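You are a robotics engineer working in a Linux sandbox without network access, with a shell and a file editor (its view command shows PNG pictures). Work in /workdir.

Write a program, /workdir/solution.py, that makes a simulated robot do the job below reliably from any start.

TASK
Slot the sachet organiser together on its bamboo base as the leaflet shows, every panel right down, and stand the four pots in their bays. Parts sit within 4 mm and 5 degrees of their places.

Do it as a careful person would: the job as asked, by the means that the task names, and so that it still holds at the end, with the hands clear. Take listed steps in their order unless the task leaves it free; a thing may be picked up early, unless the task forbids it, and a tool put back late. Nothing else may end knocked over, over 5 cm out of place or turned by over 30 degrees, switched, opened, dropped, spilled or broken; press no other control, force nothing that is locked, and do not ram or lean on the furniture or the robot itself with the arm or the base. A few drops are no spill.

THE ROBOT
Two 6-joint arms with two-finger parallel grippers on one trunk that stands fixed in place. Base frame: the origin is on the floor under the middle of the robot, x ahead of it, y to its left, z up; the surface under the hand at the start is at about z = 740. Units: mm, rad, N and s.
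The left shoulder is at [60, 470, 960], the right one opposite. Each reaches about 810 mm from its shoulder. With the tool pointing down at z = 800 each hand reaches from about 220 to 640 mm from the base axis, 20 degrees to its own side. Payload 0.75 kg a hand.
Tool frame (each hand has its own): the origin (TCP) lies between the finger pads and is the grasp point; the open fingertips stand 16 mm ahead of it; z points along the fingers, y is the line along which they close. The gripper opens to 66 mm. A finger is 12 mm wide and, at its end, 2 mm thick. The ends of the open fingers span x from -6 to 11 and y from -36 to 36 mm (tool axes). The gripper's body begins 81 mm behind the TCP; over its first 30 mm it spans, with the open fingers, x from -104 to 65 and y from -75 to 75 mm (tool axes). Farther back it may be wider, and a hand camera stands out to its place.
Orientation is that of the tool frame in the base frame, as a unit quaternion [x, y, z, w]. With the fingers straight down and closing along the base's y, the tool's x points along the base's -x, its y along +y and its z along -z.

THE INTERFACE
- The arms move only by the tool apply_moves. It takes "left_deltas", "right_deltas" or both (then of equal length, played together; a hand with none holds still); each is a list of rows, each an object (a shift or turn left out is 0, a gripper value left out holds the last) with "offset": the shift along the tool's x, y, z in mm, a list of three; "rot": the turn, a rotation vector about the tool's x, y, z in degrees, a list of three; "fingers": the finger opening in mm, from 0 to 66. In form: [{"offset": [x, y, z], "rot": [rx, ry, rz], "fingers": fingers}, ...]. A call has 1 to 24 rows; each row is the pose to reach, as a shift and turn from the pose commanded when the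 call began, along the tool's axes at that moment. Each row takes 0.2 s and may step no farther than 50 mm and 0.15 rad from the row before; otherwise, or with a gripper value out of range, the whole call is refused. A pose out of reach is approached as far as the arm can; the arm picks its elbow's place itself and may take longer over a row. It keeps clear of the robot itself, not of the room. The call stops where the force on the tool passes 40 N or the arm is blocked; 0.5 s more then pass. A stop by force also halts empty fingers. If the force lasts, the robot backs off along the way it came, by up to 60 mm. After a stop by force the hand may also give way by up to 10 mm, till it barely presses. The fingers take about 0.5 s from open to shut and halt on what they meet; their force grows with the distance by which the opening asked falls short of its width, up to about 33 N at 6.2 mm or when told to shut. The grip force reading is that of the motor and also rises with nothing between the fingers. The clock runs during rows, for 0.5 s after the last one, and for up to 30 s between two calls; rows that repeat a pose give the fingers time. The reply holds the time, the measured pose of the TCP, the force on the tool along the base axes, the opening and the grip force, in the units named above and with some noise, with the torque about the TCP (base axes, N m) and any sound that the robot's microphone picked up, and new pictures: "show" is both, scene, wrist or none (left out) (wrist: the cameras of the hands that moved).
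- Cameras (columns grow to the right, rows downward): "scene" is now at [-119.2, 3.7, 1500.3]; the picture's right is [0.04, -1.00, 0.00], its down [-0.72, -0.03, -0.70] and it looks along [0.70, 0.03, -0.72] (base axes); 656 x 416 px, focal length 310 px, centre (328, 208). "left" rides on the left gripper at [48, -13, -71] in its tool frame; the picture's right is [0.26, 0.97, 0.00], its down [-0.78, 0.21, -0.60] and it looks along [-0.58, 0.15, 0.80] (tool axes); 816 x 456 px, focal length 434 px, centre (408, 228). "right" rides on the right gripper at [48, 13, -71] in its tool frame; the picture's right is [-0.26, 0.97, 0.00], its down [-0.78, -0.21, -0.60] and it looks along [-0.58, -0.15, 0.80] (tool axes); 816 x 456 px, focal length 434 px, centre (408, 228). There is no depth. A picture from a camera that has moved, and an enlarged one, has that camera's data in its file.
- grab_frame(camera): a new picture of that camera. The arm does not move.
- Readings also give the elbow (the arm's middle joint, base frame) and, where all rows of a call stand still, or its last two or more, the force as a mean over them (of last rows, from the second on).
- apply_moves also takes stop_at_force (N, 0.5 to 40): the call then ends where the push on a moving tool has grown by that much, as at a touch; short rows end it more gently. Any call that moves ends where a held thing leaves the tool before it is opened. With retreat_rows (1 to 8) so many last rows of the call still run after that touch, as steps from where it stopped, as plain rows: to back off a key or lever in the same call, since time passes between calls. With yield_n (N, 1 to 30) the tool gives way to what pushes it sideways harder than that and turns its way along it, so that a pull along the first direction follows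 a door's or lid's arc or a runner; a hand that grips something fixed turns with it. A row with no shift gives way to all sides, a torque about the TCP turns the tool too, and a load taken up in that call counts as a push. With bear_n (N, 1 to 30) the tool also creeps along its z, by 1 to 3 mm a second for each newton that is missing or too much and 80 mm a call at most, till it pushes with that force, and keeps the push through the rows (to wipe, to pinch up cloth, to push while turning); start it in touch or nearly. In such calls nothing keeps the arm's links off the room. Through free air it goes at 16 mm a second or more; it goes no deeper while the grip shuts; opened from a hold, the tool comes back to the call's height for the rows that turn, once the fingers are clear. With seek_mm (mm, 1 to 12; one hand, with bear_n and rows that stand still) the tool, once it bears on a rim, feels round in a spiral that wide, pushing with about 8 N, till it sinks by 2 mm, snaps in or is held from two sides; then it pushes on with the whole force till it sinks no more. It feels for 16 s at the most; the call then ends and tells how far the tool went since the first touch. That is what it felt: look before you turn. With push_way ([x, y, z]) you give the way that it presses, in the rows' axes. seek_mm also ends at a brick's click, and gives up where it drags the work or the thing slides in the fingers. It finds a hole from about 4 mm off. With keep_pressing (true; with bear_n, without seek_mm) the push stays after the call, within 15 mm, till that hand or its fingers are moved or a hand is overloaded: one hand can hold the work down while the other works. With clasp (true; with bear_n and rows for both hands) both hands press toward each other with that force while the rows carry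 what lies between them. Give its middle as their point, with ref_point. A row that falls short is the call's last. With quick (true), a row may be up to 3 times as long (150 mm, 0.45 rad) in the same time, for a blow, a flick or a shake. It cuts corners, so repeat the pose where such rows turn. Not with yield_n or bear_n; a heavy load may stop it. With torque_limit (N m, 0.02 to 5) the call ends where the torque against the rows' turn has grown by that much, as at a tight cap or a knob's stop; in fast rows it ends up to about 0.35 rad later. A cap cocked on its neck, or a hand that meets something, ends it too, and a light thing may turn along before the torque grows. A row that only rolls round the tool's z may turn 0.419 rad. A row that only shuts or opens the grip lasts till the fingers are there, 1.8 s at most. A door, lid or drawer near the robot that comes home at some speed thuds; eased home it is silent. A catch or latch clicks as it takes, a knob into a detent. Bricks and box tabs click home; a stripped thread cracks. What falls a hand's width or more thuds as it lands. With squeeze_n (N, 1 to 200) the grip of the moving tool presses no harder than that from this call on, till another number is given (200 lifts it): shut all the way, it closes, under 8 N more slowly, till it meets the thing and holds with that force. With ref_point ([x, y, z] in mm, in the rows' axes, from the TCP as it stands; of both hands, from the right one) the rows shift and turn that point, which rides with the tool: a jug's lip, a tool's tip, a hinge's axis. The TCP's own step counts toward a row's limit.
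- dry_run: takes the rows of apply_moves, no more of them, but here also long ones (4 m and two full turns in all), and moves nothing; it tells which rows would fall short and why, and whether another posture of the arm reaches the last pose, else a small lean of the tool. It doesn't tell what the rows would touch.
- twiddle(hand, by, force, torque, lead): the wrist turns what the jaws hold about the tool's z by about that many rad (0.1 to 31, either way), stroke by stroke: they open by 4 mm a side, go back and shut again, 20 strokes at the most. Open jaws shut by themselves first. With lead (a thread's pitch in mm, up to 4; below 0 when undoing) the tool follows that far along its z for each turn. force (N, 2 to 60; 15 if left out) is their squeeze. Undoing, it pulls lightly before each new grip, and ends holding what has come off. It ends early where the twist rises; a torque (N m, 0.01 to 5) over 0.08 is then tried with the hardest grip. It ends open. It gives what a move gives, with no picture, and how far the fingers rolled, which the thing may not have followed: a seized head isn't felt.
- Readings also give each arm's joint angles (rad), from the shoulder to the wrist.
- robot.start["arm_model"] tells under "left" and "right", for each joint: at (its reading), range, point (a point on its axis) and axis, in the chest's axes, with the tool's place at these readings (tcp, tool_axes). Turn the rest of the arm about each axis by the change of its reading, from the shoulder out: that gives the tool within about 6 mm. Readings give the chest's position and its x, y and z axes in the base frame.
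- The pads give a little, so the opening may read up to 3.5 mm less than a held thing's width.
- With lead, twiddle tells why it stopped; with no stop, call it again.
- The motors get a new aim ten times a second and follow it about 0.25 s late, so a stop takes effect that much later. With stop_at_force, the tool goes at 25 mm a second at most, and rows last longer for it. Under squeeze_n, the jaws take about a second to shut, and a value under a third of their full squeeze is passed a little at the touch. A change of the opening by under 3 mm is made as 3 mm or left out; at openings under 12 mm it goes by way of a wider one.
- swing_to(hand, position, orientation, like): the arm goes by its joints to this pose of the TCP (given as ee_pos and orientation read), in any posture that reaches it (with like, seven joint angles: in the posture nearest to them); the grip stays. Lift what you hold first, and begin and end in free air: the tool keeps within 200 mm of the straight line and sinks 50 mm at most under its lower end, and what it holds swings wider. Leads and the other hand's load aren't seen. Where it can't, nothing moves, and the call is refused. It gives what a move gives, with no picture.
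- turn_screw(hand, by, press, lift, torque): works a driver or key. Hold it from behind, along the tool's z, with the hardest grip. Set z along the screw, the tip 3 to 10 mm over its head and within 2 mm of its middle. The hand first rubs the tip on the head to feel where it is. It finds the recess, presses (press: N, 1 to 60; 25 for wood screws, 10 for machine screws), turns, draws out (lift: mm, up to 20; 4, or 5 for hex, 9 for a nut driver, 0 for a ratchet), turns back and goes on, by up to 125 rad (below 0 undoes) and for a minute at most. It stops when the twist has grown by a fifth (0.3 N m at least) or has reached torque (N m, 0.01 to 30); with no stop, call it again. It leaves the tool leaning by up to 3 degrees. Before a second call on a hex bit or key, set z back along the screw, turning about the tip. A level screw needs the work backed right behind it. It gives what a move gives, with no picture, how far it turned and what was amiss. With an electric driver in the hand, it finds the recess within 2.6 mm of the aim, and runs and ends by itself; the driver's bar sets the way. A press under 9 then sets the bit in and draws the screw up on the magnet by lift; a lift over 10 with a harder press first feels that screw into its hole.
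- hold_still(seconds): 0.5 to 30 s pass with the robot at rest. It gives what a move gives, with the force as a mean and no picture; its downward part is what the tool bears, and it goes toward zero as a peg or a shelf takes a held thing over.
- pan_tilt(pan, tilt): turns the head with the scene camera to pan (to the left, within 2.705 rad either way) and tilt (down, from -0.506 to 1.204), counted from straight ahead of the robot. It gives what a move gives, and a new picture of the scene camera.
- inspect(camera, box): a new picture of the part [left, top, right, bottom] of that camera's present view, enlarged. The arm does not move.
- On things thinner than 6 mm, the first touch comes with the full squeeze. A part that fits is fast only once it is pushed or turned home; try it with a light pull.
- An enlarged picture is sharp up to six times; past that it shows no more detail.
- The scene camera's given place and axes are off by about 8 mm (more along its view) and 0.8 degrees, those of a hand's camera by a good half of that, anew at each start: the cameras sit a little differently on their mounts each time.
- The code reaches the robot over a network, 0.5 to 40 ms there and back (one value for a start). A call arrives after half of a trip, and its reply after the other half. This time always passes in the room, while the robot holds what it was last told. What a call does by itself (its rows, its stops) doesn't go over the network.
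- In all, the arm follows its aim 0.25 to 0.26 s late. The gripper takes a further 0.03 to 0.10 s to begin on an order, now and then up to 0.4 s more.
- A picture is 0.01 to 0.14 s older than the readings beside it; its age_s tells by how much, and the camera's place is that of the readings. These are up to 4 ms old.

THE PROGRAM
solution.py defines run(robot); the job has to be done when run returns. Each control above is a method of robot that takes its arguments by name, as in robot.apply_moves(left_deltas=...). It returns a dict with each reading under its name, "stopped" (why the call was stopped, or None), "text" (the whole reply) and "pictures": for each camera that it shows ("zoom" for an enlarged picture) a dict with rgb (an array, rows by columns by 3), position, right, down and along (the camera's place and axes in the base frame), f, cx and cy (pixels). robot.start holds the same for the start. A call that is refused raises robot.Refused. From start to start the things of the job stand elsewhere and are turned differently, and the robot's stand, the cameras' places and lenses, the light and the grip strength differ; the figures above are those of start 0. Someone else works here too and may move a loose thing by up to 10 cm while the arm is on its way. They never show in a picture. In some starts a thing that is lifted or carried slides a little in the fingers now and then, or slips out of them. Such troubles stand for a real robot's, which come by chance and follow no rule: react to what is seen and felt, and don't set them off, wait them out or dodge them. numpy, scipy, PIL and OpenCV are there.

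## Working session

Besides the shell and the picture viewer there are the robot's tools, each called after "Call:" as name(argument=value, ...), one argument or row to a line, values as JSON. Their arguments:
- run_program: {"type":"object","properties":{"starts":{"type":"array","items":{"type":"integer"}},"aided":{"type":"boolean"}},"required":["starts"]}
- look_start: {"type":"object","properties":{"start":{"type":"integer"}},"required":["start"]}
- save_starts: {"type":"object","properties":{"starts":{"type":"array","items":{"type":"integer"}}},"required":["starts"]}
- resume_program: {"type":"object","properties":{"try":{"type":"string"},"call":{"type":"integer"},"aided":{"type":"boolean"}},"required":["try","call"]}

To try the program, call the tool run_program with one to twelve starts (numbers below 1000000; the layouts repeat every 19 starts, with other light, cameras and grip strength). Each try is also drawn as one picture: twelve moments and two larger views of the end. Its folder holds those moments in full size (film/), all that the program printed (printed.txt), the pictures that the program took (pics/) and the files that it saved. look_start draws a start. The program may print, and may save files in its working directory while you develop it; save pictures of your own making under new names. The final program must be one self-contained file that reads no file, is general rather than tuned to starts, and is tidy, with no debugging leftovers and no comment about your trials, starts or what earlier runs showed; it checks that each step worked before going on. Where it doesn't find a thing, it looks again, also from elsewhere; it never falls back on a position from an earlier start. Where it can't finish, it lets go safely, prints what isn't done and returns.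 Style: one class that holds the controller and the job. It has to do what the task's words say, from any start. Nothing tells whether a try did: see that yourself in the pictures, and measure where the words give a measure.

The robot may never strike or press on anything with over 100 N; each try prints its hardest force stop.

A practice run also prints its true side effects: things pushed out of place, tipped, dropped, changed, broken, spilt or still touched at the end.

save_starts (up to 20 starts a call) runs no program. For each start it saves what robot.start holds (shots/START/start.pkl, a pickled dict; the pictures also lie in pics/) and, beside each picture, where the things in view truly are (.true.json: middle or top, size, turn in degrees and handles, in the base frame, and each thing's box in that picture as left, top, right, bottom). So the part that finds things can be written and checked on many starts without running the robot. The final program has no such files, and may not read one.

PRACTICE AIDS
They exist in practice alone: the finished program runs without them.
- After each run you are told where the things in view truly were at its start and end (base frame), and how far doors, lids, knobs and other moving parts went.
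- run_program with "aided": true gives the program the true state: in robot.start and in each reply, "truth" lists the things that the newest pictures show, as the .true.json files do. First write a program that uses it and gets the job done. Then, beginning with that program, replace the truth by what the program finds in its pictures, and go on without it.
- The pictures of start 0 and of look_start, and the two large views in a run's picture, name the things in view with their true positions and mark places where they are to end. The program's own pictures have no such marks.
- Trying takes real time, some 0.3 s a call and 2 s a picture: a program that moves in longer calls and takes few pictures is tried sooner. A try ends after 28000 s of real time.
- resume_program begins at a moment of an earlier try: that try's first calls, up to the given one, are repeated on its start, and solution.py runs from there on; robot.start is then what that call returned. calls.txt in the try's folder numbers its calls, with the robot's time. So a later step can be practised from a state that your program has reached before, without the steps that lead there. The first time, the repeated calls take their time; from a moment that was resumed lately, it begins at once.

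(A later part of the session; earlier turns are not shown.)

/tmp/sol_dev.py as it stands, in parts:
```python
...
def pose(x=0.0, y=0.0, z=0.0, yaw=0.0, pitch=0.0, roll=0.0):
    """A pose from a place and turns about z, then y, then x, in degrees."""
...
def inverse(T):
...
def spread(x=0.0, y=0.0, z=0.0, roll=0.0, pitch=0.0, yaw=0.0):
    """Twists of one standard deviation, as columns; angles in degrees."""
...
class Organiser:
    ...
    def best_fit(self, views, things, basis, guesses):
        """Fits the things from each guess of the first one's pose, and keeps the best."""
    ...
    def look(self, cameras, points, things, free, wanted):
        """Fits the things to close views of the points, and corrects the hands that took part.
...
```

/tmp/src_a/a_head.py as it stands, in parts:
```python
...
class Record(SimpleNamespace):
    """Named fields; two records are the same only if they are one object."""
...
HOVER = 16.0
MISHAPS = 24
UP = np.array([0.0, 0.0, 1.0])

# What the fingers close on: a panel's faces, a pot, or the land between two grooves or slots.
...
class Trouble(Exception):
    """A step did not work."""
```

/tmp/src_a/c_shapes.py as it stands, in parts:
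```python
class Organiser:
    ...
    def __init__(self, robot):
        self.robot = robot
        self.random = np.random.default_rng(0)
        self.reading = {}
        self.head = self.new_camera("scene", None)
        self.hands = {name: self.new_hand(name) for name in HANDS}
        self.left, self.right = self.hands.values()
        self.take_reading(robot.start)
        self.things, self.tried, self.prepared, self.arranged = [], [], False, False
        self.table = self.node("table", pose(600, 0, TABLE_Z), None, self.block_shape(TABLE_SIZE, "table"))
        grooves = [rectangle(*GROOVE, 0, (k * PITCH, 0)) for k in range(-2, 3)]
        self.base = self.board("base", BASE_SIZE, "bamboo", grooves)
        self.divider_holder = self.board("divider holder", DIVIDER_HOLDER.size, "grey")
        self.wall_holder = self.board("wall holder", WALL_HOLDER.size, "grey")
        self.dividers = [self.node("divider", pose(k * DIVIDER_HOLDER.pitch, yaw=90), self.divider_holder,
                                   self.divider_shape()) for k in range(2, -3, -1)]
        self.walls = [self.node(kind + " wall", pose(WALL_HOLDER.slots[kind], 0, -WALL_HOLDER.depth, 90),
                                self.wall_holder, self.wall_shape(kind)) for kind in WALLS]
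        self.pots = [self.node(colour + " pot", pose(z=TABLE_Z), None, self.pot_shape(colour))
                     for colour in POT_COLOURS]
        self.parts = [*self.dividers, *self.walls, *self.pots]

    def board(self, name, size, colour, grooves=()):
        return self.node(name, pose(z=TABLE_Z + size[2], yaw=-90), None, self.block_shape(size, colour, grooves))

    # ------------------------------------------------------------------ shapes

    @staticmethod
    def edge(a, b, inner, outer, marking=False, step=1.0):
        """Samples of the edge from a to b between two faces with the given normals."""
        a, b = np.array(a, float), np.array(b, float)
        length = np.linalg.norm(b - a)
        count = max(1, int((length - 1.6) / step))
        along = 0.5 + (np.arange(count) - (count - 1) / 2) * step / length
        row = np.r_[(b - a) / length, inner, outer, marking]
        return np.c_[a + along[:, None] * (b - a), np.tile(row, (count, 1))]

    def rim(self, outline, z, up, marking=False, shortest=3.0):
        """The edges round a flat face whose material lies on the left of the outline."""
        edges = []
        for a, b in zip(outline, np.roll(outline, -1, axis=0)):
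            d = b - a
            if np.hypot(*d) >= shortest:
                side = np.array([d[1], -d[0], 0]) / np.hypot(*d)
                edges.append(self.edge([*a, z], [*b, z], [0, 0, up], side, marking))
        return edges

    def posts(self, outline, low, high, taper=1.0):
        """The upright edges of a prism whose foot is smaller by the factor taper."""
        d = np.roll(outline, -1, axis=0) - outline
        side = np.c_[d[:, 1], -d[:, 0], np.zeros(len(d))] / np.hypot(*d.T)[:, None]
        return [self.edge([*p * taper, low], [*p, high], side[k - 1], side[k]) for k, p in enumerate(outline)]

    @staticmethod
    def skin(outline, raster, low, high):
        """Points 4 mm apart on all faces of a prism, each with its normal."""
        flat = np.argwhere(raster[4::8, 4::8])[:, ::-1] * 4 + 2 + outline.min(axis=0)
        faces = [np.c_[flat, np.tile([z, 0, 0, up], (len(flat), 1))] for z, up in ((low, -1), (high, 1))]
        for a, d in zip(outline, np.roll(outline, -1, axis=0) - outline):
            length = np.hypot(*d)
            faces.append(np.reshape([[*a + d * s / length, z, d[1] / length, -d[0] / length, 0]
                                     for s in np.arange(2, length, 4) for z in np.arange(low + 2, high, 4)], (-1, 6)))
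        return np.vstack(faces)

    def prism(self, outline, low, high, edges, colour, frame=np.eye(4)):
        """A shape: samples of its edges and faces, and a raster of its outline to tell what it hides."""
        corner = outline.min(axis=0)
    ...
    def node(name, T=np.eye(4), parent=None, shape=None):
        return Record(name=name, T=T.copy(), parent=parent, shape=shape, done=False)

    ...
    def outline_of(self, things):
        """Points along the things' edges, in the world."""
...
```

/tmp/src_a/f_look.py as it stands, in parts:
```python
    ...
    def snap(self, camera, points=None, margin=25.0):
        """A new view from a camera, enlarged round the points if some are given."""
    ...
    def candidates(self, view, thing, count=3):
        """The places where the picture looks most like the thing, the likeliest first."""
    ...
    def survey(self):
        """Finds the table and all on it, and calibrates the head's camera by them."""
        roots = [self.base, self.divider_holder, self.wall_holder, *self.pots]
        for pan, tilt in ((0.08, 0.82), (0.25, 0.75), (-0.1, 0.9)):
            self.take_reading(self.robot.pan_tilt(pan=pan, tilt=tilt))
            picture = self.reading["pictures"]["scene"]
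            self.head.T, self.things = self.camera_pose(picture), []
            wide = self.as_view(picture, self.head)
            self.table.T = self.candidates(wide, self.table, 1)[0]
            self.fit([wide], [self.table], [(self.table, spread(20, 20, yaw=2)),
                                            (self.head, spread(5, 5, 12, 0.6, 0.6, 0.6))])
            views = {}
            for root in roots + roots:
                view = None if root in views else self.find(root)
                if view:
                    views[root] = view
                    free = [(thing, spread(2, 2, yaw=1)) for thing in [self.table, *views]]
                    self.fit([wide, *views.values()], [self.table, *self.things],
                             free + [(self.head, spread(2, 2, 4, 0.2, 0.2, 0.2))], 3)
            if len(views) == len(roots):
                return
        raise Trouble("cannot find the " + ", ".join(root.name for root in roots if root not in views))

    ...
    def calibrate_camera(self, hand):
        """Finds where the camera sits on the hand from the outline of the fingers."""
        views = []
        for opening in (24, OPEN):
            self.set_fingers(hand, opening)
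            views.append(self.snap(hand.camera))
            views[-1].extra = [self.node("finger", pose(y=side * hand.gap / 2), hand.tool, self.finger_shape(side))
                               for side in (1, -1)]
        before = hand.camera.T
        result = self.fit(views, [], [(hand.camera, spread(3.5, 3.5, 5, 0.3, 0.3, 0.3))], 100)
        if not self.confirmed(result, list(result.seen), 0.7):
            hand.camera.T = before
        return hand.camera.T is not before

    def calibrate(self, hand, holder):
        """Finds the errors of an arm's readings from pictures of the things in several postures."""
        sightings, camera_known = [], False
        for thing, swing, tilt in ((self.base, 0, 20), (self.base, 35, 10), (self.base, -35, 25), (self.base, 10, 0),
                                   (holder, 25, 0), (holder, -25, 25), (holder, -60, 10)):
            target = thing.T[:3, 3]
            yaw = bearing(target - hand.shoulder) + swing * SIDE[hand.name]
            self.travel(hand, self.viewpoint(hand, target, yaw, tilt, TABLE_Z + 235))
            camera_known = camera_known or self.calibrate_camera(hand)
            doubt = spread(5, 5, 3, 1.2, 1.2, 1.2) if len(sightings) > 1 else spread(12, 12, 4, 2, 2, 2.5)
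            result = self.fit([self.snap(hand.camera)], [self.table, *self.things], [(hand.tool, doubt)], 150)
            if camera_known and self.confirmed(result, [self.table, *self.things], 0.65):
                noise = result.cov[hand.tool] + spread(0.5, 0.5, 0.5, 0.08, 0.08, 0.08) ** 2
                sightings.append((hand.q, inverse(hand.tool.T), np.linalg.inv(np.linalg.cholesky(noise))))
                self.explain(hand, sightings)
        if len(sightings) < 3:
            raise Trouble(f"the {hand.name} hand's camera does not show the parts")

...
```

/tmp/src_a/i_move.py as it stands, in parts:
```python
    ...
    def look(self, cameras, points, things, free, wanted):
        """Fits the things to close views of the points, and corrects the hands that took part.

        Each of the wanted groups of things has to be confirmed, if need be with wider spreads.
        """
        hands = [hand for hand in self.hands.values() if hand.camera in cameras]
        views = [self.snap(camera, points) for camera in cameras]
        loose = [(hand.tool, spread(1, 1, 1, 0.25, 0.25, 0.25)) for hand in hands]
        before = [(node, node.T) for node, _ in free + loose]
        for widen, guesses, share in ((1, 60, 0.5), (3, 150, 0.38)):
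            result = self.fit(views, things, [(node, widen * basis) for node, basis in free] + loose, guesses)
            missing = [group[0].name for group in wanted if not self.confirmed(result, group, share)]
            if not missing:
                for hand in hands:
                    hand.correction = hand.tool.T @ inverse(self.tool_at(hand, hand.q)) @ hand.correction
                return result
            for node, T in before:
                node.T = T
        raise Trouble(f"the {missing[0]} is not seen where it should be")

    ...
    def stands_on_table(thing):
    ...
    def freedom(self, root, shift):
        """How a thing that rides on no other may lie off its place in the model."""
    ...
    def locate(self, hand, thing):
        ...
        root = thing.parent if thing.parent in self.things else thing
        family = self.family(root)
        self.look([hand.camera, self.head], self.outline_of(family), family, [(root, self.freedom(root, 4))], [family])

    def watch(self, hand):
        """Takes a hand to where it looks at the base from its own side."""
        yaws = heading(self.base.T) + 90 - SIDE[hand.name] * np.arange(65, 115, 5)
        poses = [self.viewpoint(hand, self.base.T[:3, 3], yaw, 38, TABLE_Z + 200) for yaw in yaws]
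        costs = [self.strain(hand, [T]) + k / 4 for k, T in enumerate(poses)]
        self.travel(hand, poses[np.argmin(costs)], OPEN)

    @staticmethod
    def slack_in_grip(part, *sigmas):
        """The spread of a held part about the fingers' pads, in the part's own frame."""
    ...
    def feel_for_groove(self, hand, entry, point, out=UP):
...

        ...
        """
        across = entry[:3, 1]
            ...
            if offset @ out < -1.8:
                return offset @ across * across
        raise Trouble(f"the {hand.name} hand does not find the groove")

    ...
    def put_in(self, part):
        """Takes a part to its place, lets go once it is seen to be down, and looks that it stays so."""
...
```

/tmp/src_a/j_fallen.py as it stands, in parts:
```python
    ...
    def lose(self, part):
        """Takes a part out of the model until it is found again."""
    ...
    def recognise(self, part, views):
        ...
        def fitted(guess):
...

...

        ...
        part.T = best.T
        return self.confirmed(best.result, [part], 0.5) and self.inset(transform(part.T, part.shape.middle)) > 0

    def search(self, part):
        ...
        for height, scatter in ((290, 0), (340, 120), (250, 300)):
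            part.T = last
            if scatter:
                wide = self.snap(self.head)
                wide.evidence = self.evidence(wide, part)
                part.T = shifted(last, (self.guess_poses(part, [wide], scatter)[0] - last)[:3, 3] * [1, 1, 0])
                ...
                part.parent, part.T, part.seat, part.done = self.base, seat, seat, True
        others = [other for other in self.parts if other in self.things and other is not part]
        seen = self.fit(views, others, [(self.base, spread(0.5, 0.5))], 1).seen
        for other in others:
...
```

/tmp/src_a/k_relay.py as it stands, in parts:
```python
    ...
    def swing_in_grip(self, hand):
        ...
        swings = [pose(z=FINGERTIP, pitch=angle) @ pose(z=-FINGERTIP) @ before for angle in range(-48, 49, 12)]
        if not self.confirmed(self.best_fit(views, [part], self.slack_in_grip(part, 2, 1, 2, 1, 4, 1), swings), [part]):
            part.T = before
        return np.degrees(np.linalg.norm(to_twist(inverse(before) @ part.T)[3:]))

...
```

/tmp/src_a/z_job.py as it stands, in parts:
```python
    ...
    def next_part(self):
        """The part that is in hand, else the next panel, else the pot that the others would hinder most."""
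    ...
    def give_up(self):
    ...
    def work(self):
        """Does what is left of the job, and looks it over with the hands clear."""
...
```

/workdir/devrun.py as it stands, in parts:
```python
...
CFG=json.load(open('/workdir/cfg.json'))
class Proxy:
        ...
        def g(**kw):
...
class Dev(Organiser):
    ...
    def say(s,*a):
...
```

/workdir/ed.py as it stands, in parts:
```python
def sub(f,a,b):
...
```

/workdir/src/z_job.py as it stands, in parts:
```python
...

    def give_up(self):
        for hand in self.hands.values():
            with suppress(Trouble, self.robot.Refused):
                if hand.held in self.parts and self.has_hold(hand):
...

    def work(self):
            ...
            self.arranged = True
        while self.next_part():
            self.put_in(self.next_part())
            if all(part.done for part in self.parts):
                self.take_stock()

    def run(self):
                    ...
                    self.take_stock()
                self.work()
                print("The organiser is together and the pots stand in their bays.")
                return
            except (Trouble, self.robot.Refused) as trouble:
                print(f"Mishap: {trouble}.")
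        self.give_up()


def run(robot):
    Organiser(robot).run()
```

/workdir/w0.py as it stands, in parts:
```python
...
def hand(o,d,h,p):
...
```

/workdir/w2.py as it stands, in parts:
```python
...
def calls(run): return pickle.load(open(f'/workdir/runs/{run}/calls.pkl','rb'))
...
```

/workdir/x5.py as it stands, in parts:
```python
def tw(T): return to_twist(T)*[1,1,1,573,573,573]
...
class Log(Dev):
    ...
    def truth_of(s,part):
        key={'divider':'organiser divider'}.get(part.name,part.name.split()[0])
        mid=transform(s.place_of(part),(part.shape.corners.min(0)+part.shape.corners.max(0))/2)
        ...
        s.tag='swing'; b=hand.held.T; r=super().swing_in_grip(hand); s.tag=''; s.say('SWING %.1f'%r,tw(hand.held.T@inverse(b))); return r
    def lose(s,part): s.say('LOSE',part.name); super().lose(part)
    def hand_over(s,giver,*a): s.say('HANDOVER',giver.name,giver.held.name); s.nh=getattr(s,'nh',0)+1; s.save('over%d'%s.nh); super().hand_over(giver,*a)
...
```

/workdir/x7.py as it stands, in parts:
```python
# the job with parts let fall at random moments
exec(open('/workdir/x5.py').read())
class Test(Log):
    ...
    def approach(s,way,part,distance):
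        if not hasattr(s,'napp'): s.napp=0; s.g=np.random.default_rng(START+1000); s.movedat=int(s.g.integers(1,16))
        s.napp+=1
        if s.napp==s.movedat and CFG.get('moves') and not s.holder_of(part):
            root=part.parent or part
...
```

```bash
cd /workdir && cat > t41.py <<'E'
import re,glob,numpy as np,collections
np.set_printoptions(precision=2,suppress=True,linewidth=200)
D=collections.defaultdict(list)
for f in sorted(glob.glob('runs/02[124]_*/log.txt')):
    if f[5:8]=='024' and f.split('/')[1][-2:] in('72','73'): continue
    for l in open(f):
        m=re.match(r'\[(\d+) \d+s\] look(-WIDE)? (.{1,6}?) \[(.*?)\](.*)\| (.*) min (.*)',l)
        if not m: continue
        t=np.array(m[4].split(),float); sh=[(float(a.split('/')[0]),int(a.split('/')[1])) for a in m[6].split()]
        n=len(re.findall(r' [lr] \d',m[5])); kind=m[3].strip() if m[3][:4] in('base','divi','wall') else 'pot'
        if kind=='divide' and (t[2:5]!=0).any(): kind='div part'
        D[kind,n].append((bool(m[2]),np.hypot(*t[:2]),sh[0][0],sh[0][1],float(m[7]),f.split('/')[1],m[1]))
for k,v in sorted(D.items()):
    a=np.array([x[:5] for x in v],float)
    print(k,len(v),'wide',int(a[:,0].sum()),'shift',np.percentile(a[:,1],[50,90,99,100]),'root',np.percentile(a[:,2],[0,1,10,50]),'min',np.percentile(a[:,4],[0,1,10,50]))
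    print('    ',[(x[5][-2:],x[6],x[2]) for x in sorted(v,key=lambda x:x[2])[:6]])
E
python3 t41.py
```

```text
('base', 0) 212 wide 1 shift [ 0.22  0.82  3.26 10.5 ] root [0.02 0.54 0.8  0.87] min [0.02 0.18 0.35 0.66]
     [('62', '330', 0.02), ('71', '1530', 0.51), ('71', '1210', 0.54), ('71', '1269', 0.55), ('71', '1464', 0.61), ('54', '607', 0.64)]
('base', 1) 54 wide 0 shift [0.48 1.84 4.98 6.17] root [0.96 0.96 0.99 1.  ] min [0.96 0.96 0.99 1.  ]
     [('54', '123', 0.96), ('60', '140', 0.96), ('50', '138', 0.97), ('46', '123', 0.98), ('50', '122', 0.98), ('47', '124', 0.99)]
('base', 2) 1290 wide 9 shift [ 0.14  0.36  0.8  19.42] root [0.03 0.58 0.71 0.84] min [0.03 0.38 0.53 0.64]
     [('62', '324', 0.03), ('47', '636', 0.52), ('56', '288', 0.53), ('57', '398', 0.53), ('47', '624', 0.54), ('60', '624', 0.55)]
('div part', 1) 82 wide 0 shift [1.15 3.53 8.55 8.61] root [0.6  0.66 0.74 0.85] min [0.6  0.66 0.74 0.85]
     [('50', '255', 0.6), ('55', '351', 0.67), ('67', '240', 0.71), ('61', '250', 0.71), ('50', '319', 0.73), ('56', '233', 0.73)]
('divide', 0) 212 wide 1 shift [0.54 1.4  2.68 4.05] root [0.   0.75 0.88 0.99] min [0.   0.18 0.77 0.98]
     [('63', '174', 0.0), ('51', '72', 0.65), ('58', '264', 0.75), ('57', '153', 0.75), ('60', '167', 0.8), ('48', '544', 0.81)]
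('divide', 1) 134 wide 6 shift [ 0.22  1.26 36.55 38.1 ] root [0.   0.42 0.83 0.95] min [0.   0.18 0.69 0.79]
     [('63', '168', 0.0), ('62', '321', 0.27), ('62', '142', 0.72), ('63', '186', 0.74), ('57', '264', 0.76), ('48', '171', 0.79)]
('pot', 0) 726 wide 13 shift [ 0.28  2.    3.73 12.54] root [0.   0.5  0.75 0.88] min [0.   0.5  0.75 0.88]
     [('67', '70', 0.0), ('60', '86', 0.02), ('56', '547', 0.49), ('56', '564', 0.49), ('56', '581', 0.49), ('56', '598', 0.49)]
('pot', 1) 379 wide 3 shift [ 0.72  2.08  9.34 11.21] root [0.   0.59 0.83 0.94] min [0.   0.59 0.83 0.94]
     [('67', '61', 0.0), ('60', '75', 0.09), ('71', '992', 0.49), ('64', '449', 0.5), ('71', '1346', 0.61), ('60', '356', 0.62)]
('wall h', 0) 212 wide 1 shift [0.58 1.96 2.15 2.91] root [0.53 0.59 0.73 0.88] min [0.03 0.06 0.71 0.86]
     [('62', '426', 0.53), ('71', '413', 0.58), ('52', '375', 0.59), ('62', '528', 0.59), ('67', '345', 0.61), ('60', '82', 0.63)]
('wall h', 1) 73 wide 0 shift [0.32 0.92 1.78 2.12] root [0.73 0.74 0.82 0.95] min [0.42 0.56 0.79 0.86]
     [('62', '374', 0.73), ('62', '516', 0.74), ('57', '402', 0.76), ('63', '331', 0.79), ('60', '321', 0.81), ('71', '401', 0.81)]
```

```bash
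cd /workdir && grep -h RECOGNISE runs/02[124]_*/log.txt -H | sed 's/runs\///; s/\/log.txt//; s/organiser //; s/  */ /g' | cut -c1-190 | awk '{print}' | grep -v ' True [a-z_]* 0\.[789]' | grep -v ' True [a-z_]* 1\.0' | head -50; grep -h RECOGNISE runs/02[124]_*/log.txt | wc -l
```

```text
021_start50:[251 396s] RECOGNISE divider True divider 0.67/371 model [478.8 139.8 808.7] tilt 26 truth divider [466.0, 134.0, 809.0] yaw -108.0 tilt 26
021_start53:[136 217s] RECOGNISE yellow pot False model [ 41. -193.3 858.8] tilt 169 truth yellow sugar pot [285.0, 298.0, 27.0] yaw 145.0 tilt 90
022_start60:[350 559s] RECOGNISE tall wall True tall_wall 0.69/801 model [485.1 -11.4 792.5] tilt 26 truth tall wall [486.0, -11.0, 793.0] yaw 22.0 tilt 26
022_start61:[293 490s] RECOGNISE divider True divider 0.68/317 model [368. 196.7 785.8] tilt 39 truth divider [372.0, 193.0, 785.0] yaw -95.0 tilt 39
022_start61:[326 554s] RECOGNISE divider True divider 0.67/338 model [368.6 198.2 785.7] tilt 39 truth divider [373.0, 194.0, 785.0] yaw -97.0 tilt 39
022_start61:[359 618s] RECOGNISE divider True divider 0.66/315 model [380.8 194.5 783.6] tilt 42 truth divider [385.0, 190.0, 783.0] yaw -96.0 tilt 42
022_start61:[465 818s] RECOGNISE divider False divider 0.31/312 model [438.5 202.1 752.4] tilt 106 truth divider [433.0, 177.0, 775.0] yaw -95.0 tilt 54
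022_start64:[218 348s] RECOGNISE divider True divider 0.68/287 model [509.6 495.9 806.9] tilt 24 truth divider [510.0, 485.0, 805.0] yaw -94.0 tilt 24
024_start56:[499 803s] RECOGNISE notched wall True notched_wall 0.66/159 model [364.1 65.9 758.9] tilt 86 truth notched wall [115.0, -366.0, 2.0] yaw -58.0 tilt 90
024_start56:[521 849s] RECOGNISE notched wall False notched_wall 0.23/419 model [353.4 79.4 800.2] tilt 85 truth notched wall [115.0, -366.0, 2.0] yaw -58.0 tilt 90
024_start56:[545 888s] RECOGNISE notched wall False notched_wall 0.25/319 model [352.1 67.2 806.1] tilt 94 truth notched wall [115.0, -366.0, 2.0] yaw -58.0 tilt 90
024_start56:[557 916s] RECOGNISE notched wall False notched_wall 0.35/409 no truth
024_start56:[580 952s] RECOGNISE notched wall False notched_wall 0.35/263 model [352.1 61.8 788.8] tilt 84 truth notched wall [115.0, -366.0, 2.0] yaw -58.0 tilt 90
024_start56:[626 1034s] RECOGNISE notched wall False notched_wall 0.30/321 model [352.3 64.9 800.9] tilt 87 truth notched wall [115.0, -366.0, 2.0] yaw -58.0 tilt 90
024_start56:[650 1070s] RECOGNISE notched wall False notched_wall 0.25/289 model [352. 64. 799.3] tilt 93 truth notched wall [115.0, -366.0, 2.0] yaw -58.0 tilt 90
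024_start56:[674 1108s] RECOGNISE notched wall False notched_wall 0.34/194 model [348.5 59.5 761.1] tilt 94 truth notched wall [115.0, -366.0, 2.0] yaw -58.0 tilt 90
024_start56:[698 1145s] RECOGNISE notched wall True notched_wall 0.55/132 model [362.1 63.8 761. ] tilt 88 truth notched wall [115.0, -366.0, 2.0] yaw -58.0 tilt 90
024_start56:[720 1189s] RECOGNISE notched wall False notched_wall 0.40/169 model [361.6 82.5 763.7] tilt 90 truth notched wall [115.0, -366.0, 2.0] yaw -58.0 tilt 90
024_start56:[744 1226s] RECOGNISE notched wall False notched_wall 0.31/314 model [352.5 64.8 801.1] tilt 87 truth notched wall [115.0, -366.0, 2.0] yaw -58.0 tilt 90
024_start56:[768 1263s] RECOGNISE notched wall False notched_wall 0.30/207 model [345.9 71.7 770.1] tilt 70 truth notched wall [115.0, -366.0, 2.0] yaw -58.0 tilt 90
024_start56:[792 1301s] RECOGNISE notched wall True notched_wall 0.56/184 model [362.9 56.8 758.5] tilt 89 truth notched wall [115.0, -366.0, 2.0] yaw -58.0 tilt 90
024_start56:[814 1347s] RECOGNISE notched wall False notched_wall 0.26/351 model [360.2 74.1 786.2] tilt 102 truth notched wall [115.0, -366.0, 2.0] yaw -58.0 tilt 90
024_start56:[826 1374s] RECOGNISE notched wall False notched_wall 0.40/376 no truth
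024_start56:[849 1410s] RECOGNISE notched wall False notched_wall 0.23/274 model [359.8 63.6 791.5] tilt 92 truth notched wall [115.0, -366.0, 2.0] yaw -58.0 tilt 90
024_start56:[873 1446s] RECOGNISE notched wall False notched_wall 0.31/165 model [348.4 54.8 760.9] tilt 93 truth notched wall [115.0, -366.0, 2.0] yaw -58.0 tilt 90
024_start56:[897 1483s] RECOGNISE notched wall False notched_wall 0.23/345 model [359.6 70.3 786.5] tilt 94 truth notched wall [115.0, -366.0, 2.0] yaw -58.0 tilt 90
024_start56:[921 1520s] RECOGNISE notched wall False notched_wall 0.41/195 model [358.1 66.9 765.1] tilt 99 truth notched wall [115.0, -366.0, 2.0] yaw -58.0 tilt 90
024_start56:[945 1557s] RECOGNISE notched wall True notched_wall 0.56/194 model [363.1 56.5 758.6] tilt 88 truth notched wall [115.0, -366.0, 2.0] yaw -58.0 tilt 90
024_start56:[967 1600s] RECOGNISE notched wall False notched_wall 0.25/331 model [351.2 65.1 803.2] tilt 80 truth notched wall [115.0, -366.0, 2.0] yaw -58.0 tilt 90
024_start56:[991 1637s] RECOGNISE notched wall False notched_wall 0.50/211 model [361.1 59.6 761.8] tilt 88 truth notched wall [115.0, -366.0, 2.0] yaw -58.0 tilt 90
024_start56:[1003 1663s] RECOGNISE notched wall False notched_wall 0.40/412 no truth
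024_start61:[189 294s] RECOGNISE divider False divider 0.38/374 model [349. 192.6 763.1] tilt 58 truth divider [354.0, 201.0, 787.0] yaw -94.0 tilt 35
024_start61:[201 323s] RECOGNISE divider False divider 0.44/347 model [347.5 204. 787.3] tilt 36 truth divider [354.0, 201.0, 787.0] yaw -94.0 tilt 35
024_start72:[135 215s] RECOGNISE yellow pot False yellow_pot 0.00/10 model [ 82.9 -82.2 806.6] tilt 20 truth yellow sugar pot [154.0, 118.0, 73.0] yaw 90.0 tilt 90
024_start72:[147 241s] RECOGNISE yellow pot False yellow_pot 0.18/78 no truth
024_start72:[313 499s] RECOGNISE yellow pot False yellow_pot 0.00/6 no truth
024_start72:[325 526s] RECOGNISE yellow pot False yellow_pot 0.31/70 no truth
024_start72:[571 902s] RECOGNISE yellow pot False yellow_pot 0.38/121 no truth
024_start72:[583 929s] RECOGNISE yellow pot False yellow_pot 0.11/64 no truth
024_start72:[616 993s] RECOGNISE yellow pot False yellow_pot 0.24/110 no truth
024_start72:[628 1019s] RECOGNISE yellow pot False yellow_pot 0.35/116 no truth
024_start72:[705 1147s] RECOGNISE yellow pot False yellow_pot 0.19/112 no truth
024_start72:[717 1175s] RECOGNISE yellow pot False yellow_pot 0.12/41 no truth
024_start72:[825 1346s] RECOGNISE yellow pot False yellow_pot 0.00/6 no truth
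024_start72:[837 1373s] RECOGNISE yellow pot False no truth
024_start72:[856 1407s] RECOGNISE yellow pot False no truth
024_start72:[868 1433s] RECOGNISE yellow pot False yellow_pot 0.00/6 no truth
024_start72:[880 1461s] RECOGNISE yellow pot False yellow_pot 0.15/39 no truth
024_start72:[898 1494s] RECOGNISE yellow pot False no truth
024_start72:[910 1521s] RECOGNISE yellow pot False yellow_pot 0.20/5 no truth
221
```

```bash
cd /workdir && grep -h "TROUBLE" runs/024_*/log.txt runs/022_*/log.txt | grep -v injected | sed 's/^\[[^]]*\] //' | sed 's/[0-9]\+\.\?[0-9]*/N/g' | cut -c1-260 | sort | uniq -c | sort -rn | head -40; grep -n -B12 "steps farther" runs/024_start61/log.txt | cut -c1-200
```

```text
     23 TROUBLE Trouble('the left hand did not get hold of the divider') at ['put_in', 'put_in', 'put_in', 'fetch', 'take', 'grip', 'grip']
     16 TROUBLE Trouble('the notched wall is not to be found') at ['put_in', 'put_in', 'put_in']
     11 TROUBLE Trouble('the low wall catches on its way down') at ['put_in', 'put_in', 'put_in', 'lower_in', 'pass_ledge']
     11 TROUBLE Trouble('the left arm was stopped: out of reach') at ['put_in', 'put_in', 'put_in', 'fetch', 'take', 'grip', 'grip', 'approach', 'approach', 'glide', 'glide', 'follow', 'drive', 'drive']
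     10 TROUBLE Trouble('the right hand does not find the groove') at ['put_in', 'put_in', 'put_in', 'fetch', 'take', 'grip', 'grip', 'feel_for_groove', 'feel_for_groove']
      8 TROUBLE Trouble('the yellow pot is not to be found') at ['put_in', 'put_in', 'put_in']
      5 TROUBLE Trouble('the tall wall is not to be found') at ['put_in', 'put_in', 'put_in']
      5 TROUBLE Trouble('no hand can get hold of the notched wall') at ['put_in', 'put_in', 'put_in', 'fetch']
      4 TROUBLE Trouble('the divider holder is not seen where it should be') at ['put_in', 'put_in', 'put_in', 'take', 'grip', 'grip', 'approach', 'approach', 'locate', 'look', 'look']
      3 TROUBLE model moved divider holder [-N  N]
      3 TROUBLE Trouble('no hand can get hold of the tall wall') at ['put_in', 'put_in', 'put_in', 'fetch']
      3 TROUBLE Trouble('no hand can get hold of the low wall') at ['put_in', 'put_in', 'put_in', 'fetch']
      2 TROUBLE Trouble('the right arm was stopped: row N steps farther than a row can; nothing moved') at ['put_in', 'put_in', 'put_in', 'fetch', 'hand_over', 'hand_over', 'grip', 'grip', 'approach', 'approach', 'settle', 'settle', 'drive', 'drive']
      2 TROUBLE Trouble('no hand can get hold of the yellow pot') at ['put_in', 'put_in', 'put_in', 'fetch']
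      1 TROUBLE model moved wall holder [ N -N]
      1 TROUBLE model moved red pot [ N  -N]
      1 TROUBLE model moved green pot [-N  N]
      1 TROUBLE model moved divider holder [N N]
      1 TROUBLE model moved divider holder [-N -N]
      1 TROUBLE model moved divider holder [ N -N]
      1 TROUBLE model moved base [N N]
      1 TROUBLE model moved base [N  N]
      1 TROUBLE in stock Trouble('the right arm was stopped: stopped in row N (left hand): the held thing left the tool; the commanded pose is now the measured one') at ['lift', 'glide', 'glide', 'follow', 'drive', 'drive']
      1 TROUBLE in stock Trouble('the right arm was stopped: row N steps farther than a row can; nothing moved') at ['get_clear', 'lift', 'glide', 'glide', 'follow', 'drive', 'drive']
      1 TROUBLE in stock Trouble('the left hand finds no free way') at ['park', 'travel']
      1 TROUBLE Trouble('the tall wall is not seen where it should be') at ['put_in', 'put_in', 'put_in', 'fetch', 'take', 'grip', 'grip', 'approach', 'approach', 'locate', 'look', 'look']
      1 TROUBLE Trouble('the right hand finds no free way') at ['put_in', 'put_in', 'put_in', 'fetch', 'hand_over', 'hand_over', 'park', 'travel']
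      1 TROUBLE Trouble('the right arm was stopped: stopped in row N (right hand): the held thing left the tool; the commanded pose is now the measured one') at ['put_in', 'put_in', 'put_in', 'travel', 'follow', 'drive', 'drive']
      1 TROUBLE Trouble('the right arm was stopped: stopped in row N (right hand): the held thing left the tool; the commanded pose is now the measured one') at ['arrange', 'shift_pot', 'travel', 'follow', 'drive', 'drive']
      1 TROUBLE Trouble('the right arm was stopped: stopped in row N (right hand): the held thing left the tool; the commanded pose is now the measured one') at ['arrange', 'shift_pot', 'take', 'lift', 'glide', 'glide', 'follow', 'drive', 'drive']
      1 TROUBLE Trouble('the red pot is not seen where it should be') at ['arrange', 'shift_pot', 'take', 'grip', 'grip', 'approach', 'approach', 'locate', 'look', 'look']
      1 TROUBLE Trouble('the left hand does not find the groove') at ['put_in', 'put_in', 'put_in', 'slot_divider', 'feel_for_groove', 'feel_for_groove']
      1 TROUBLE Trouble('the left hand did not get hold of the divider') at ['put_in', 'put_in', 'put_in', 'take', 'grip', 'grip']
      1 TROUBLE Trouble('the left arm was stopped: stopped in row N (left hand): the held thing left the tool; the commanded pose is now the measured one') at ['put_in', 'put_in', 'put_in', 'travel', 'follow', 'drive', 'drive']
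      1 TROUBLE Trouble('the left arm was stopped: stopped in row N (left hand): the held thing left the tool; the commanded pose is now the measured one') at ['arrange', 'shift_pot', 'travel', 'follow', 'drive', 'drive']
      1 TROUBLE Trouble('the left arm was stopped: stopped in row N (left hand): the arm was blocked; the commanded pose is now the measured one') at ['put_in', 'put_in', 'put_in', 'fetch', 'hand_over', 'hand_over', 'park', 'travel', 'follow', 'drive', 'drive']
      1 TROUBLE Trouble('the left arm was stopped: row N steps farther than a row can; nothing moved') at ['put_in', 'put_in', 'put_in', 'fetch', 'hand_over', 'hand_over', 'grip', 'grip', 'approach', 'approach', 'settle', 'settle', 'drive', 'drive']
      1 TROUBLE Trouble('the green pot is not seen where it should be') at ['arrange', 'shift_pot', 'take', 'grip', 'grip', 'approach', 'approach', 'locate', 'look', 'look']
      1 TROUBLE Trouble('the divider is not seen where it should be') at ['put_in', 'put_in', 'put_in', 'fetch', 'hand_over', 'hand_over', 'grip', 'grip', 'approach', 'approach', 'locate', 'look', 'look']
      1 TROUBLE Trouble('the base is not seen where it should be') at ['put_in', 'put_in', 'put_in', 'sight', 'sight', 'sight', 'look', 'look']
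89-[252 434s]   settle 1 [-0.2  0.1 -0.4]
90-[253 437s]   peck side 4.0 z -1.8 [-4.5, 6.7, 8.7]
91-[254 438s] grip left divider 56.0 32.5
92-[255 441s] HANDOVER left divider
93-[255 441s] checkpoint over1
94-[258 448s] SWING 1.3 [-0.1  0.4  1.6 10.2  7.9 -1.3]
95-[258 448s] TAKE divider right w4 tilt 51 tips [39.3  0.  59.7] cost 9.8
96-[262 454s] look divide [ -6.7   5.3   0.2   2.6  -2.  -40.2] r 0.2/3.2 | 0.82/159 min 0.82
97-[266 461s] grip right divider 3.5 32.7
98-[272 471s] TROUBLE Trouble('the left arm was stopped: stopped in row 6 (left hand): the arm was blocked; the commanded pose is now the measured one') at ['put_in', 'put_in', 'put_in', 'fetch', 'han
99-[272 471s] checkpoint trouble3
100-[272 471s] STOCK
101:[274 474s] TROUBLE in stock Trouble('the right arm was stopped: row 1 steps farther than a row can; nothing moved') at ['get_clear', 'lift', 'glide', 'glide', 'follow', 'drive', 'drive']
```

```bash
cd /workdir && sed -n 100,112p runs/024_start61/log.txt | cut -c1-200; cat > /tmp/a.py <<'E'
from w2 import *
C=calls('024_start61')
for n,k,kw,r in C:
    if 264<=n<=278:
        rows=kw.get('left_deltas') or kw.get('right_deltas')
        print(n,k,list(kw)[0][:5],len(rows) if rows else '',np.round(rows[0]['offset']+rows[0]['rot'],1) if rows else '',np.round(rows[-1]['offset']+rows[-1]['rot'],1) if rows else '','\n    L',np.round(r['left_ee_pos']),np.round(r['left_joint angles'],2),r['left_finger_gap'],r['left_contact_force'],'R',np.round(r['right_ee_pos']),np.round(r['right_joint angles'],2),r['right_finger_gap'],r['right_contact_force'],r.get('stopped'))
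E
PYTHONPATH=. python3 /tmp/a.py; grep -c "catches" runs/024*/log.txt
```

```text
[272 471s] STOCK
[274 474s] TROUBLE in stock Trouble('the right arm was stopped: row 1 steps farther than a row can; nothing moved') at ['get_clear', 'lift', 'glide', 'glide', 'follow', 'drive', 'drive']
[274 474s] checkpoint trouble4
[274 474s] STOCK
[280 490s] look base [0.2 0.8 0.  0.  0.  0.7] | 0.99/501 0.84/83 min 0.84
[281 490s] look divide [-0.6  0.6  0.   0.   0.  -0.1] | 0.98/122 0.98/116 min 0.98
[282 490s] look wall h [0.9 0.1 0.  0.  0.  1.1] | 0.90/109 0.96/108 min 0.90
[283 490s] look yellow [  2.   -1.    0.    0.    0.  -10.5] | 0.95/111 min 0.95
[284 490s] look green  [ 0.1 -0.2  0.   0.   0.  -6.1] | 0.95/135 min 0.95
[285 490s] look blue p [ 2.6  0.6  0.   0.   0.  -1. ] | 0.87/112 min 0.87
[286 490s] look red po [ 0.7  3.4  0.   0.   0.  -8.8] | 0.90/143 min 0.90
[286 490s] PUT divider
[286 490s] checkpoint put6
runs/024_start56/log.txt:0
runs/024_start57/log.txt:0
runs/024_start61/log.txt:0
runs/024_start62/log.txt:0
runs/024_start64/log.txt:0
runs/024_start71/log.txt:11
runs/024_start72/log.txt:0
runs/024_start73/log.txt:0Traceback (most recent call last):
  File "/tmp/a.py", line 1, in <module>
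    from w2 import *
  File "/workdir/w2.py", line 2, in <module>
    from dev import *
  File "/workdir/dev.py", line 1, in <module>
    import importlib,sys,pickle,numpy as np,cv2,glob,json
ModuleNotFoundError: No module named 'cv2'
```

```bash
cd /workdir && cp /tmp/a.py ta.py && python3 ta.py
```

```text
264 apply_moves right 8 [ 2.9 -2.2  3.7  0.   0.2 -0.2] [24.6  3.4 25.  -0.6 -0.2 -0.5] 
    L [ 341.  -24. 1045.] [ 1.09  0.26  0.    1.47 -0.15  0.65  0.56] 56.0 [-1.4, 3.1, -2.0] R [ 396.    0. 1038.] [0.78 0.39 0.   1.32 0.68 0.92 0.11] 20.0 [7.3, 5.4, 0.8] None
265 apply_moves right 3 [ -1.9 -11.1   8.8   0.9   0.7   0.9] [ -1.9 -11.1   8.8   0.9   0.7   0.9] 
    L [ 341.  -24. 1045.] [ 1.09  0.26  0.    1.47 -0.15  0.65  0.56] 56.0 [-1.9, 3.4, -0.7] R [ 397.    0. 1035.] [0.78 0.39 0.   1.32 0.69 0.92 0.1 ] 20.0 [-2.6, -2.0, -0.5] None
266 apply_moves right 4 [-0.1  6.5 -5.2 -0.7 -0.6 -0.7] [-0.1  6.5 -5.2 -0.7 -0.6 -0.7] 
    L [ 342.  -24. 1046.] [ 1.08  0.26  0.    1.47 -0.15  0.65  0.56] 56.0 [-0.7, 4.0, -0.2] R [ 398.   -1. 1034.] [0.77 0.39 0.   1.32 0.68 0.92 0.1 ] 3.5 [-3.9, -5.9, -0.8] None
267 apply_moves left_ 4 [-4.6  0.2 -7.6  0.4 -0.6 -0.1] [-4.6  0.2 -7.6  0.4 -0.6 -0.1] 
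    L [ 343.  -23. 1046.] [ 1.08  0.26  0.    1.47 -0.16  0.65  0.57] 59.0 [0.5, 1.0, -1.7] R [ 399.   -2. 1034.] [0.77 0.39 0.   1.31 0.68 0.92 0.1 ] 3.0 [-3.0, -4.7, 0.1] None
268 apply_moves left_ 4 [0. 0. 0. 0. 0. 0.] [0. 0. 0. 0. 0. 0.] 
    L [ 343.  -23. 1046.] [ 1.08  0.26  0.    1.47 -0.16  0.65  0.57] 59.0 [-0.3, 1.8, -2.2] R [ 399.   -2. 1034.] [0.77 0.39 0.   1.31 0.68 0.92 0.1 ] 3.0 [-1.1, -3.3, 0.6] None
269 apply_moves left_ 10 [-0.6  1.3 -7.7 -0.3 -0.1 -0.1] [  0.9  -0.6 -50.2  -0.2   0.1  -0.1] 
    L [ 323.    2. 1068.] [ 1.1   0.15  0.    1.54 -0.16  0.72  0.57] 59.2 [6.9, -13.9, -5.2] R [ 384.   12. 1041.] [0.8  0.39 0.   1.31 0.7  0.92 0.12] 4.8 [-1.9, 6.1, 1.9] None
270 apply_moves left_ 9 [ 5.4  2.6  5.8 -0.5  0.9  0.2] [  7.    1.1 -31.3  -0.4   1.2   0.4] 
    L [ 306.   20. 1080.] [ 1.11  0.08  0.    1.57 -0.15  0.78  0.56] 59.5 [10.1, -19.4, -7.6] R [ 368.   24. 1049.] [0.83 0.39 0.   1.3  0.71 0.92 0.12] 6.5 [-5.0, 10.4, 4.1] None
271 apply_moves left_ 19 [-4.3 16.2 -1.  -1.5  0.2 -0.4] [ 178.5  386.1 -315.2  -28.6   35.8  -33. ] 
    L [ 294.   40. 1089.] [ 1.1   0.03  0.    1.58 -0.09  0.88  0.41] 60.8 [-0.3, -0.6, -3.2] R [ 356.   38. 1057.] [0.86 0.39 0.   1.29 0.74 0.89 0.13] 7.2 [1.1, 5.5, 2.7] stopped in row 6 (left hand): the arm was blocked; the commanded pose is now the measured one
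272 swing_to hand    
    L [ 294.   39. 1089.] [ 1.1   0.03  0.    1.58 -0.1   0.88  0.41] 60.5 [1.2, -3.3, -3.1] R [ 356.   38. 1057.] [0.86 0.39 0.   1.29 0.74 0.9  0.13] 7.0 [1.6, 5.1, 2.4] None
273 apply_moves left_ 9 [-1.7 -1.5 -7.5  0.2 -0.6  0.2] [ -3.9  -4.1 -47.6   0.5  -0.9   0.3] 
    L [ 278.   59. 1126.] [ 1.12 -0.06  0.    1.56 -0.1   0.98  0.41] 60.2 [0.7, -0.8, -3.2] R [ 364.   32. 1058.] [0.85 0.38 0.   1.29 0.73 0.9  0.13] 3.0 [1.1, 1.9, 1.4] None
274 swing_to hand    
    L [ 278.   59. 1127.] [ 1.12 -0.06  0.    1.56 -0.1   0.98  0.41] 60.2 [0.3, -0.7, -2.6] R [ 364.   32. 1058.] [0.85 0.38 0.   1.29 0.72 0.9  0.13] 3.0 [-2.7, -3.0, -3.5] None
275 apply_moves left_ 9 [-2.2 -1.1 -0.2 -0.1  0.3  0. ] [-23.5  -6.7 -25.   -0.2   0.8   0.2] 
    L [ 276.   59. 1169.] [ 1.12 -0.04  0.    1.4  -0.08  1.11  0.39] 60.2 [-2.5, 4.7, -3.7] R [ 365.   32. 1059.] [0.85 0.38 0.   1.29 0.72 0.9  0.13] 3.0 [-2.1, -2.0, -3.2] None
276 apply_moves right 9 [-2.8  5.1 -4.7  0.  -0.3 -0.6] [-14.6  34.8 -31.8  -0.1  -0.7  -0.6] 
    L [ 276.   59. 1170.] [ 1.12 -0.04  0.    1.4  -0.08  1.11  0.39] 60.2 [-1.6, 4.0, -3.8] R [ 365.   32. 1104.] [0.85 0.37 0.   1.16 0.66 1.   0.23] 3.0 [-1.5, -1.7, -3.1] None
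277 apply_moves left_ 18 [ 2.2 15.3 -6.5 -1.1  0.2 -0.6] [ 261.1  367.1 -219.4  -24.8   32.5  -40.5] 
    L [ 300.  554. 1120.] [-0.33 -0.33  0.    1.71 -0.    1.76 -0.33] 60.2 [4.2, 0.7, 3.5] R [ 365.   32. 1105.] [0.85 0.37 0.   1.16 0.66 1.   0.23] 3.0 [-0.5, -0.8, -3.1] None
278 apply_moves right 24 [ -0.9 -11.6  -5.2   1.2   0.1  -0.1] [ 110.4 -293.2 -395.7   46.8    5.4   10.2] 
    L [ 299.  554. 1120.] [-0.33 -0.33  0.    1.71 -0.    1.76 -0.33] 60.2 [4.1, -0.2, 3.1] R [ 386. -474. 1116.] [-0.08 -0.2   0.    1.61  0.12  1.58 -0.23] 3.0 [5.6, -0.5, 1.9] None
```

```bash
cd /workdir && cp -r src /tmp/src_b && cat > /tmp/e5.py <<'E'
import sys; sys.path.insert(0,'/workdir')
from ed import sub
sub('f_look.py','''    @staticmethod
    def confirmed(result, things, share=0.6):
        """Whether enough of the things' edges were found where the model has them."""
        seen = [result.seen[thing] for thing in things]
        count = sum(s.count for s in seen)
        return count >= 30 and sum(s.share * s.count for s in seen) > share * count

    def find(self, thing):
        """Searches the table for a thing that stands on it; returns the close view that confirms it, or None."""
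        before, family = thing.T, self.family(thing)
        for T in self.candidates(self.snap(self.head), thing):
            thing.T = T
            view = self.snap(self.head, self.outline_of(family))
            yaws, doubt = ((0, 22, -22, 45), 6) if thing in self.pots else ((0,), 3)
            result = self.best_fit([view], family, spread(6, 6, yaw=doubt), [T @ pose(yaw=yaw) for yaw in yaws])
            if self.confirmed(result, family, 0.5):
                self.things += [member for member in family if member not in self.things]
                return view
        thing.T = before
        return None
''','''    @staticmethod
    def agreement(result, things):
        """The share of the things' edges that were found where the model has them; none if too few are in view."""
        seen = [result.seen[thing] for thing in things]
        count = sum(s.count for s in seen)
        return sum(s.share * s.count for s in seen) / count if count >= 30 else 0.0

    def find(self, thing):
        """Finds a thing that stands on the table, at its known place or elsewhere; returns its close view, or None.

        A board's slots repeat, so a place that fits only fairly well is compared with the other likely ones.
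        """
        def guesses():
            if thing in self.things:
                yield thing.T, (0,), spread(2, 2, yaw=1)
            yaws, doubt = ((0, 22, -22, 45), 6) if thing in self.pots else ((0,), 3)
            for T in self.candidates(self.snap(self.head), thing):
                yield T, yaws, spread(6, 6, yaw=doubt)

        family, best = self.family(thing), Record(share=0.5, T=thing.T, view=None)
        for thing.T, turns, basis in guesses():
            view = self.snap(self.head, self.outline_of(family))
            result = self.best_fit([view], family, basis, [thing.T @ pose(yaw=turn) for turn in turns])
            if self.agreement(result, family) > best.share:
                best = Record(share=self.agreement(result, family), T=thing.T, view=view)
            thing.T = best.T
            if best.share > 0.75:
                break
        if best.view:
            self.things += [member for member in family if member not in self.things]
        return best.view
''')
sub('f_look.py','''        if not self.confirmed(result, list(result.seen), 0.7):''','''        if self.agreement(result, result.seen) < 0.7:''')
sub('f_look.py','''self.confirmed(result, [self.table, *self.things], 0.65):''','''self.agreement(result, [self.table, *self.things]) > 0.65:''')
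sub('i_move.py','''        """Fits the things to close views of the points, and corrects the hands that took part.

        Each of the wanted groups of things has to be confirmed, if need be with wider spreads.
        """''','''        """Fits the things to close views of the points, and corrects the hands that took part.

        Each of the wanted groups of things has to be confirmed, if need be with wider spreads, and no
        board may have moved so far that one slot could be taken for another.
        """''')
sub('i_move.py','''            missing = [group[0].name for group in wanted if not self.confirmed(result, group, share)]
''','''            missing = [group[0].name for group in wanted if self.agreement(result, group) < share]
            missing += [node.name for node, T in before
                        if node in self.boards and np.linalg.norm((node.T - T)[:3, 3]) > 10]
''')
sub('i_move.py','''        self.look([hand.camera, self.head], self.outline_of(family), family, [(root, self.freedom(root, 4))], [family])
''','''        free = [(root, self.freedom(root, 4))]
        result = self.look([hand.camera, self.head], self.outline_of(family), family, free, [family])
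        if root in self.boards and len(self.tried) == 1 and self.agreement(result, [root]) < 0.68:
            raise Trouble(f"the {root.name} seems to have moved")
''')
sub('c_shapes.py','''        self.dividers = [self.node(''','''        self.boards = [self.base, self.divider_holder, self.wall_holder]
        self.dividers = [self.node(''')
sub('c_shapes.py','shape=shape, done=False)','shape=shape, done=False, missed=0)')
sub('f_look.py','roots = [self.base, self.divider_holder, self.wall_holder, *self.pots]','roots = self.boards + self.pots')
sub('j_fallen.py','''return self.confirmed(best.result, [part], 0.5) and''','''return self.agreement(best.result, [part]) > 0.58 and''')
sub('j_fallen.py','''            part.T = last
            return
        self.things.append(part)
''','''            part.T, part.missed = last, part.missed + 1
            return
        self.things.append(part)
''')
sub('j_fallen.py','''        others = [other for other in self.parts if other in self.things and other is not part]
''','''        interlocked = [other for other in self.parts if other.done and self.walls[0].done]
        others = [other for other in self.parts if other in self.things and other not in (part, *interlocked)]
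''')
sub('k_relay.py','''        if not self.confirmed(self.best_fit(views, [part], self.slack_in_grip(part, 2, 1, 2, 1, 4, 1), swings), [part]):
''','''        result = self.best_fit(views, [part], self.slack_in_grip(part, 2, 1, 2, 1, 4, 1), swings)
        if self.agreement(result, [part]) < 0.6:
''')
sub('z_job.py','''            family = self.family(root)
            try:
                self.look([self.head], self.outline_of(family), family, [(root, self.freedom(root, 2))], [family])
            except Trouble:
                if self.stands_on_table(root) and self.find(root):
                    self.arranged &= root is not self.base
                elif root in self.parts:
                    self.lose(root)
        sought = []
''','''            before = root.T
            if not (self.stands_on_table(root) and self.find(root)) and root in self.parts:
                self.lose(root)
            if root is self.base and np.linalg.norm((root.T - before)[:3, 3]) > 15:
                self.arranged = False
        sought = [part for part in self.parts if part.missed >= SEARCHES]
''')
sub('z_job.py','''    def give_up(self):
        for hand''','''    def give_up(self):
        """Lets go safely and tells what is not done."""
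        for hand''')
sub('z_job.py','''        while self.next_part():
            self.put_in(self.next_part())
''','''        while (part := self.next_part()) and part.missed < SEARCHES:
            self.put_in(part)
''')
sub('z_job.py','''                self.work()
                print("The organiser is together and the pots stand in their bays.")
                return
            except (Trouble, self.robot.Refused) as trouble:
                print(f"Mishap: {trouble}.")
        self.give_up()
''','''                self.work()
                break
            except (Trouble, self.robot.Refused) as trouble:
                print(f"Mishap: {trouble}.")
        if all(part.done for part in self.parts):
            print("The organiser is together and the pots stand in their bays.")
        else:
            self.give_up()
''')
sub('a_head.py','MISHAPS = 24\n','MISHAPS = 24\nSEARCHES = 3\n')
sub('/workdir/w2.py','''    return o
def calls''','''    o.boards=[o.base,o.divider_holder,o.wall_holder]
    for p in o.parts: vars(p).setdefault('missed',0)
    return o
def calls''')
E
python3 /tmp/e5.py && grep -n "confirmed(" src/*.py x5.py x7.py
```

```text
(no output)
```

```bash
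cd /workdir && cat > /tmp/e6.py <<'E'
import sys; sys.path.insert(0,'/workdir')
from ed import sub
sub('f_look.py','''        for thing.T, turns, basis in guesses():
            view = self.snap(self.head, self.outline_of(family))
            result = self.best_fit([view], family, basis, [thing.T @ pose(yaw=turn) for turn in turns])
            if self.agreement(result, family) > best.share:
                best = Record(share=self.agreement(result, family), T=thing.T, view=view)
''','''        for T, turns, basis in guesses():
            thing.T = T
            view = self.snap(self.head, self.outline_of(family))
            share = self.agreement(self.best_fit([view], family, basis, [T @ pose(yaw=a) for a in turns]), family)
            if share > best.share:
                best = Record(share=share, T=thing.T, view=view)
''')
sub('/workdir/x7.py',"s.movedat=int(s.g.integers(1,16))","s.movedat=s.g.choice(np.arange(1,20),int(CFG.get('moves',0)),replace=False)")
sub('/workdir/x7.py',"s.napp==s.movedat and","s.napp in s.movedat and")
sub('/workdir/x5.py',"""    def lose(s,part):""","""    def find(s,thing):
        b=thing.T; n=s.nfit; r=super().find(thing)
        if s.prepared: s.say('find',thing.name,bool(r),'fits',s.nfit-n,tw(inverse(b)@thing.T)[[0,1,5]],'%.2f'%s.agreement(s.last,s.family(thing)))
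        return r
    def lose(s,part):""")
E
python3 /tmp/e6.py && python3 t37.py 2>&1 | tail -5; python3 mk.py x7.py moves=5 kinds=
```

```text
Still running in the background as job /tmp/bash_jobs.1000/23f1e95f2aca (pid 8303).
```

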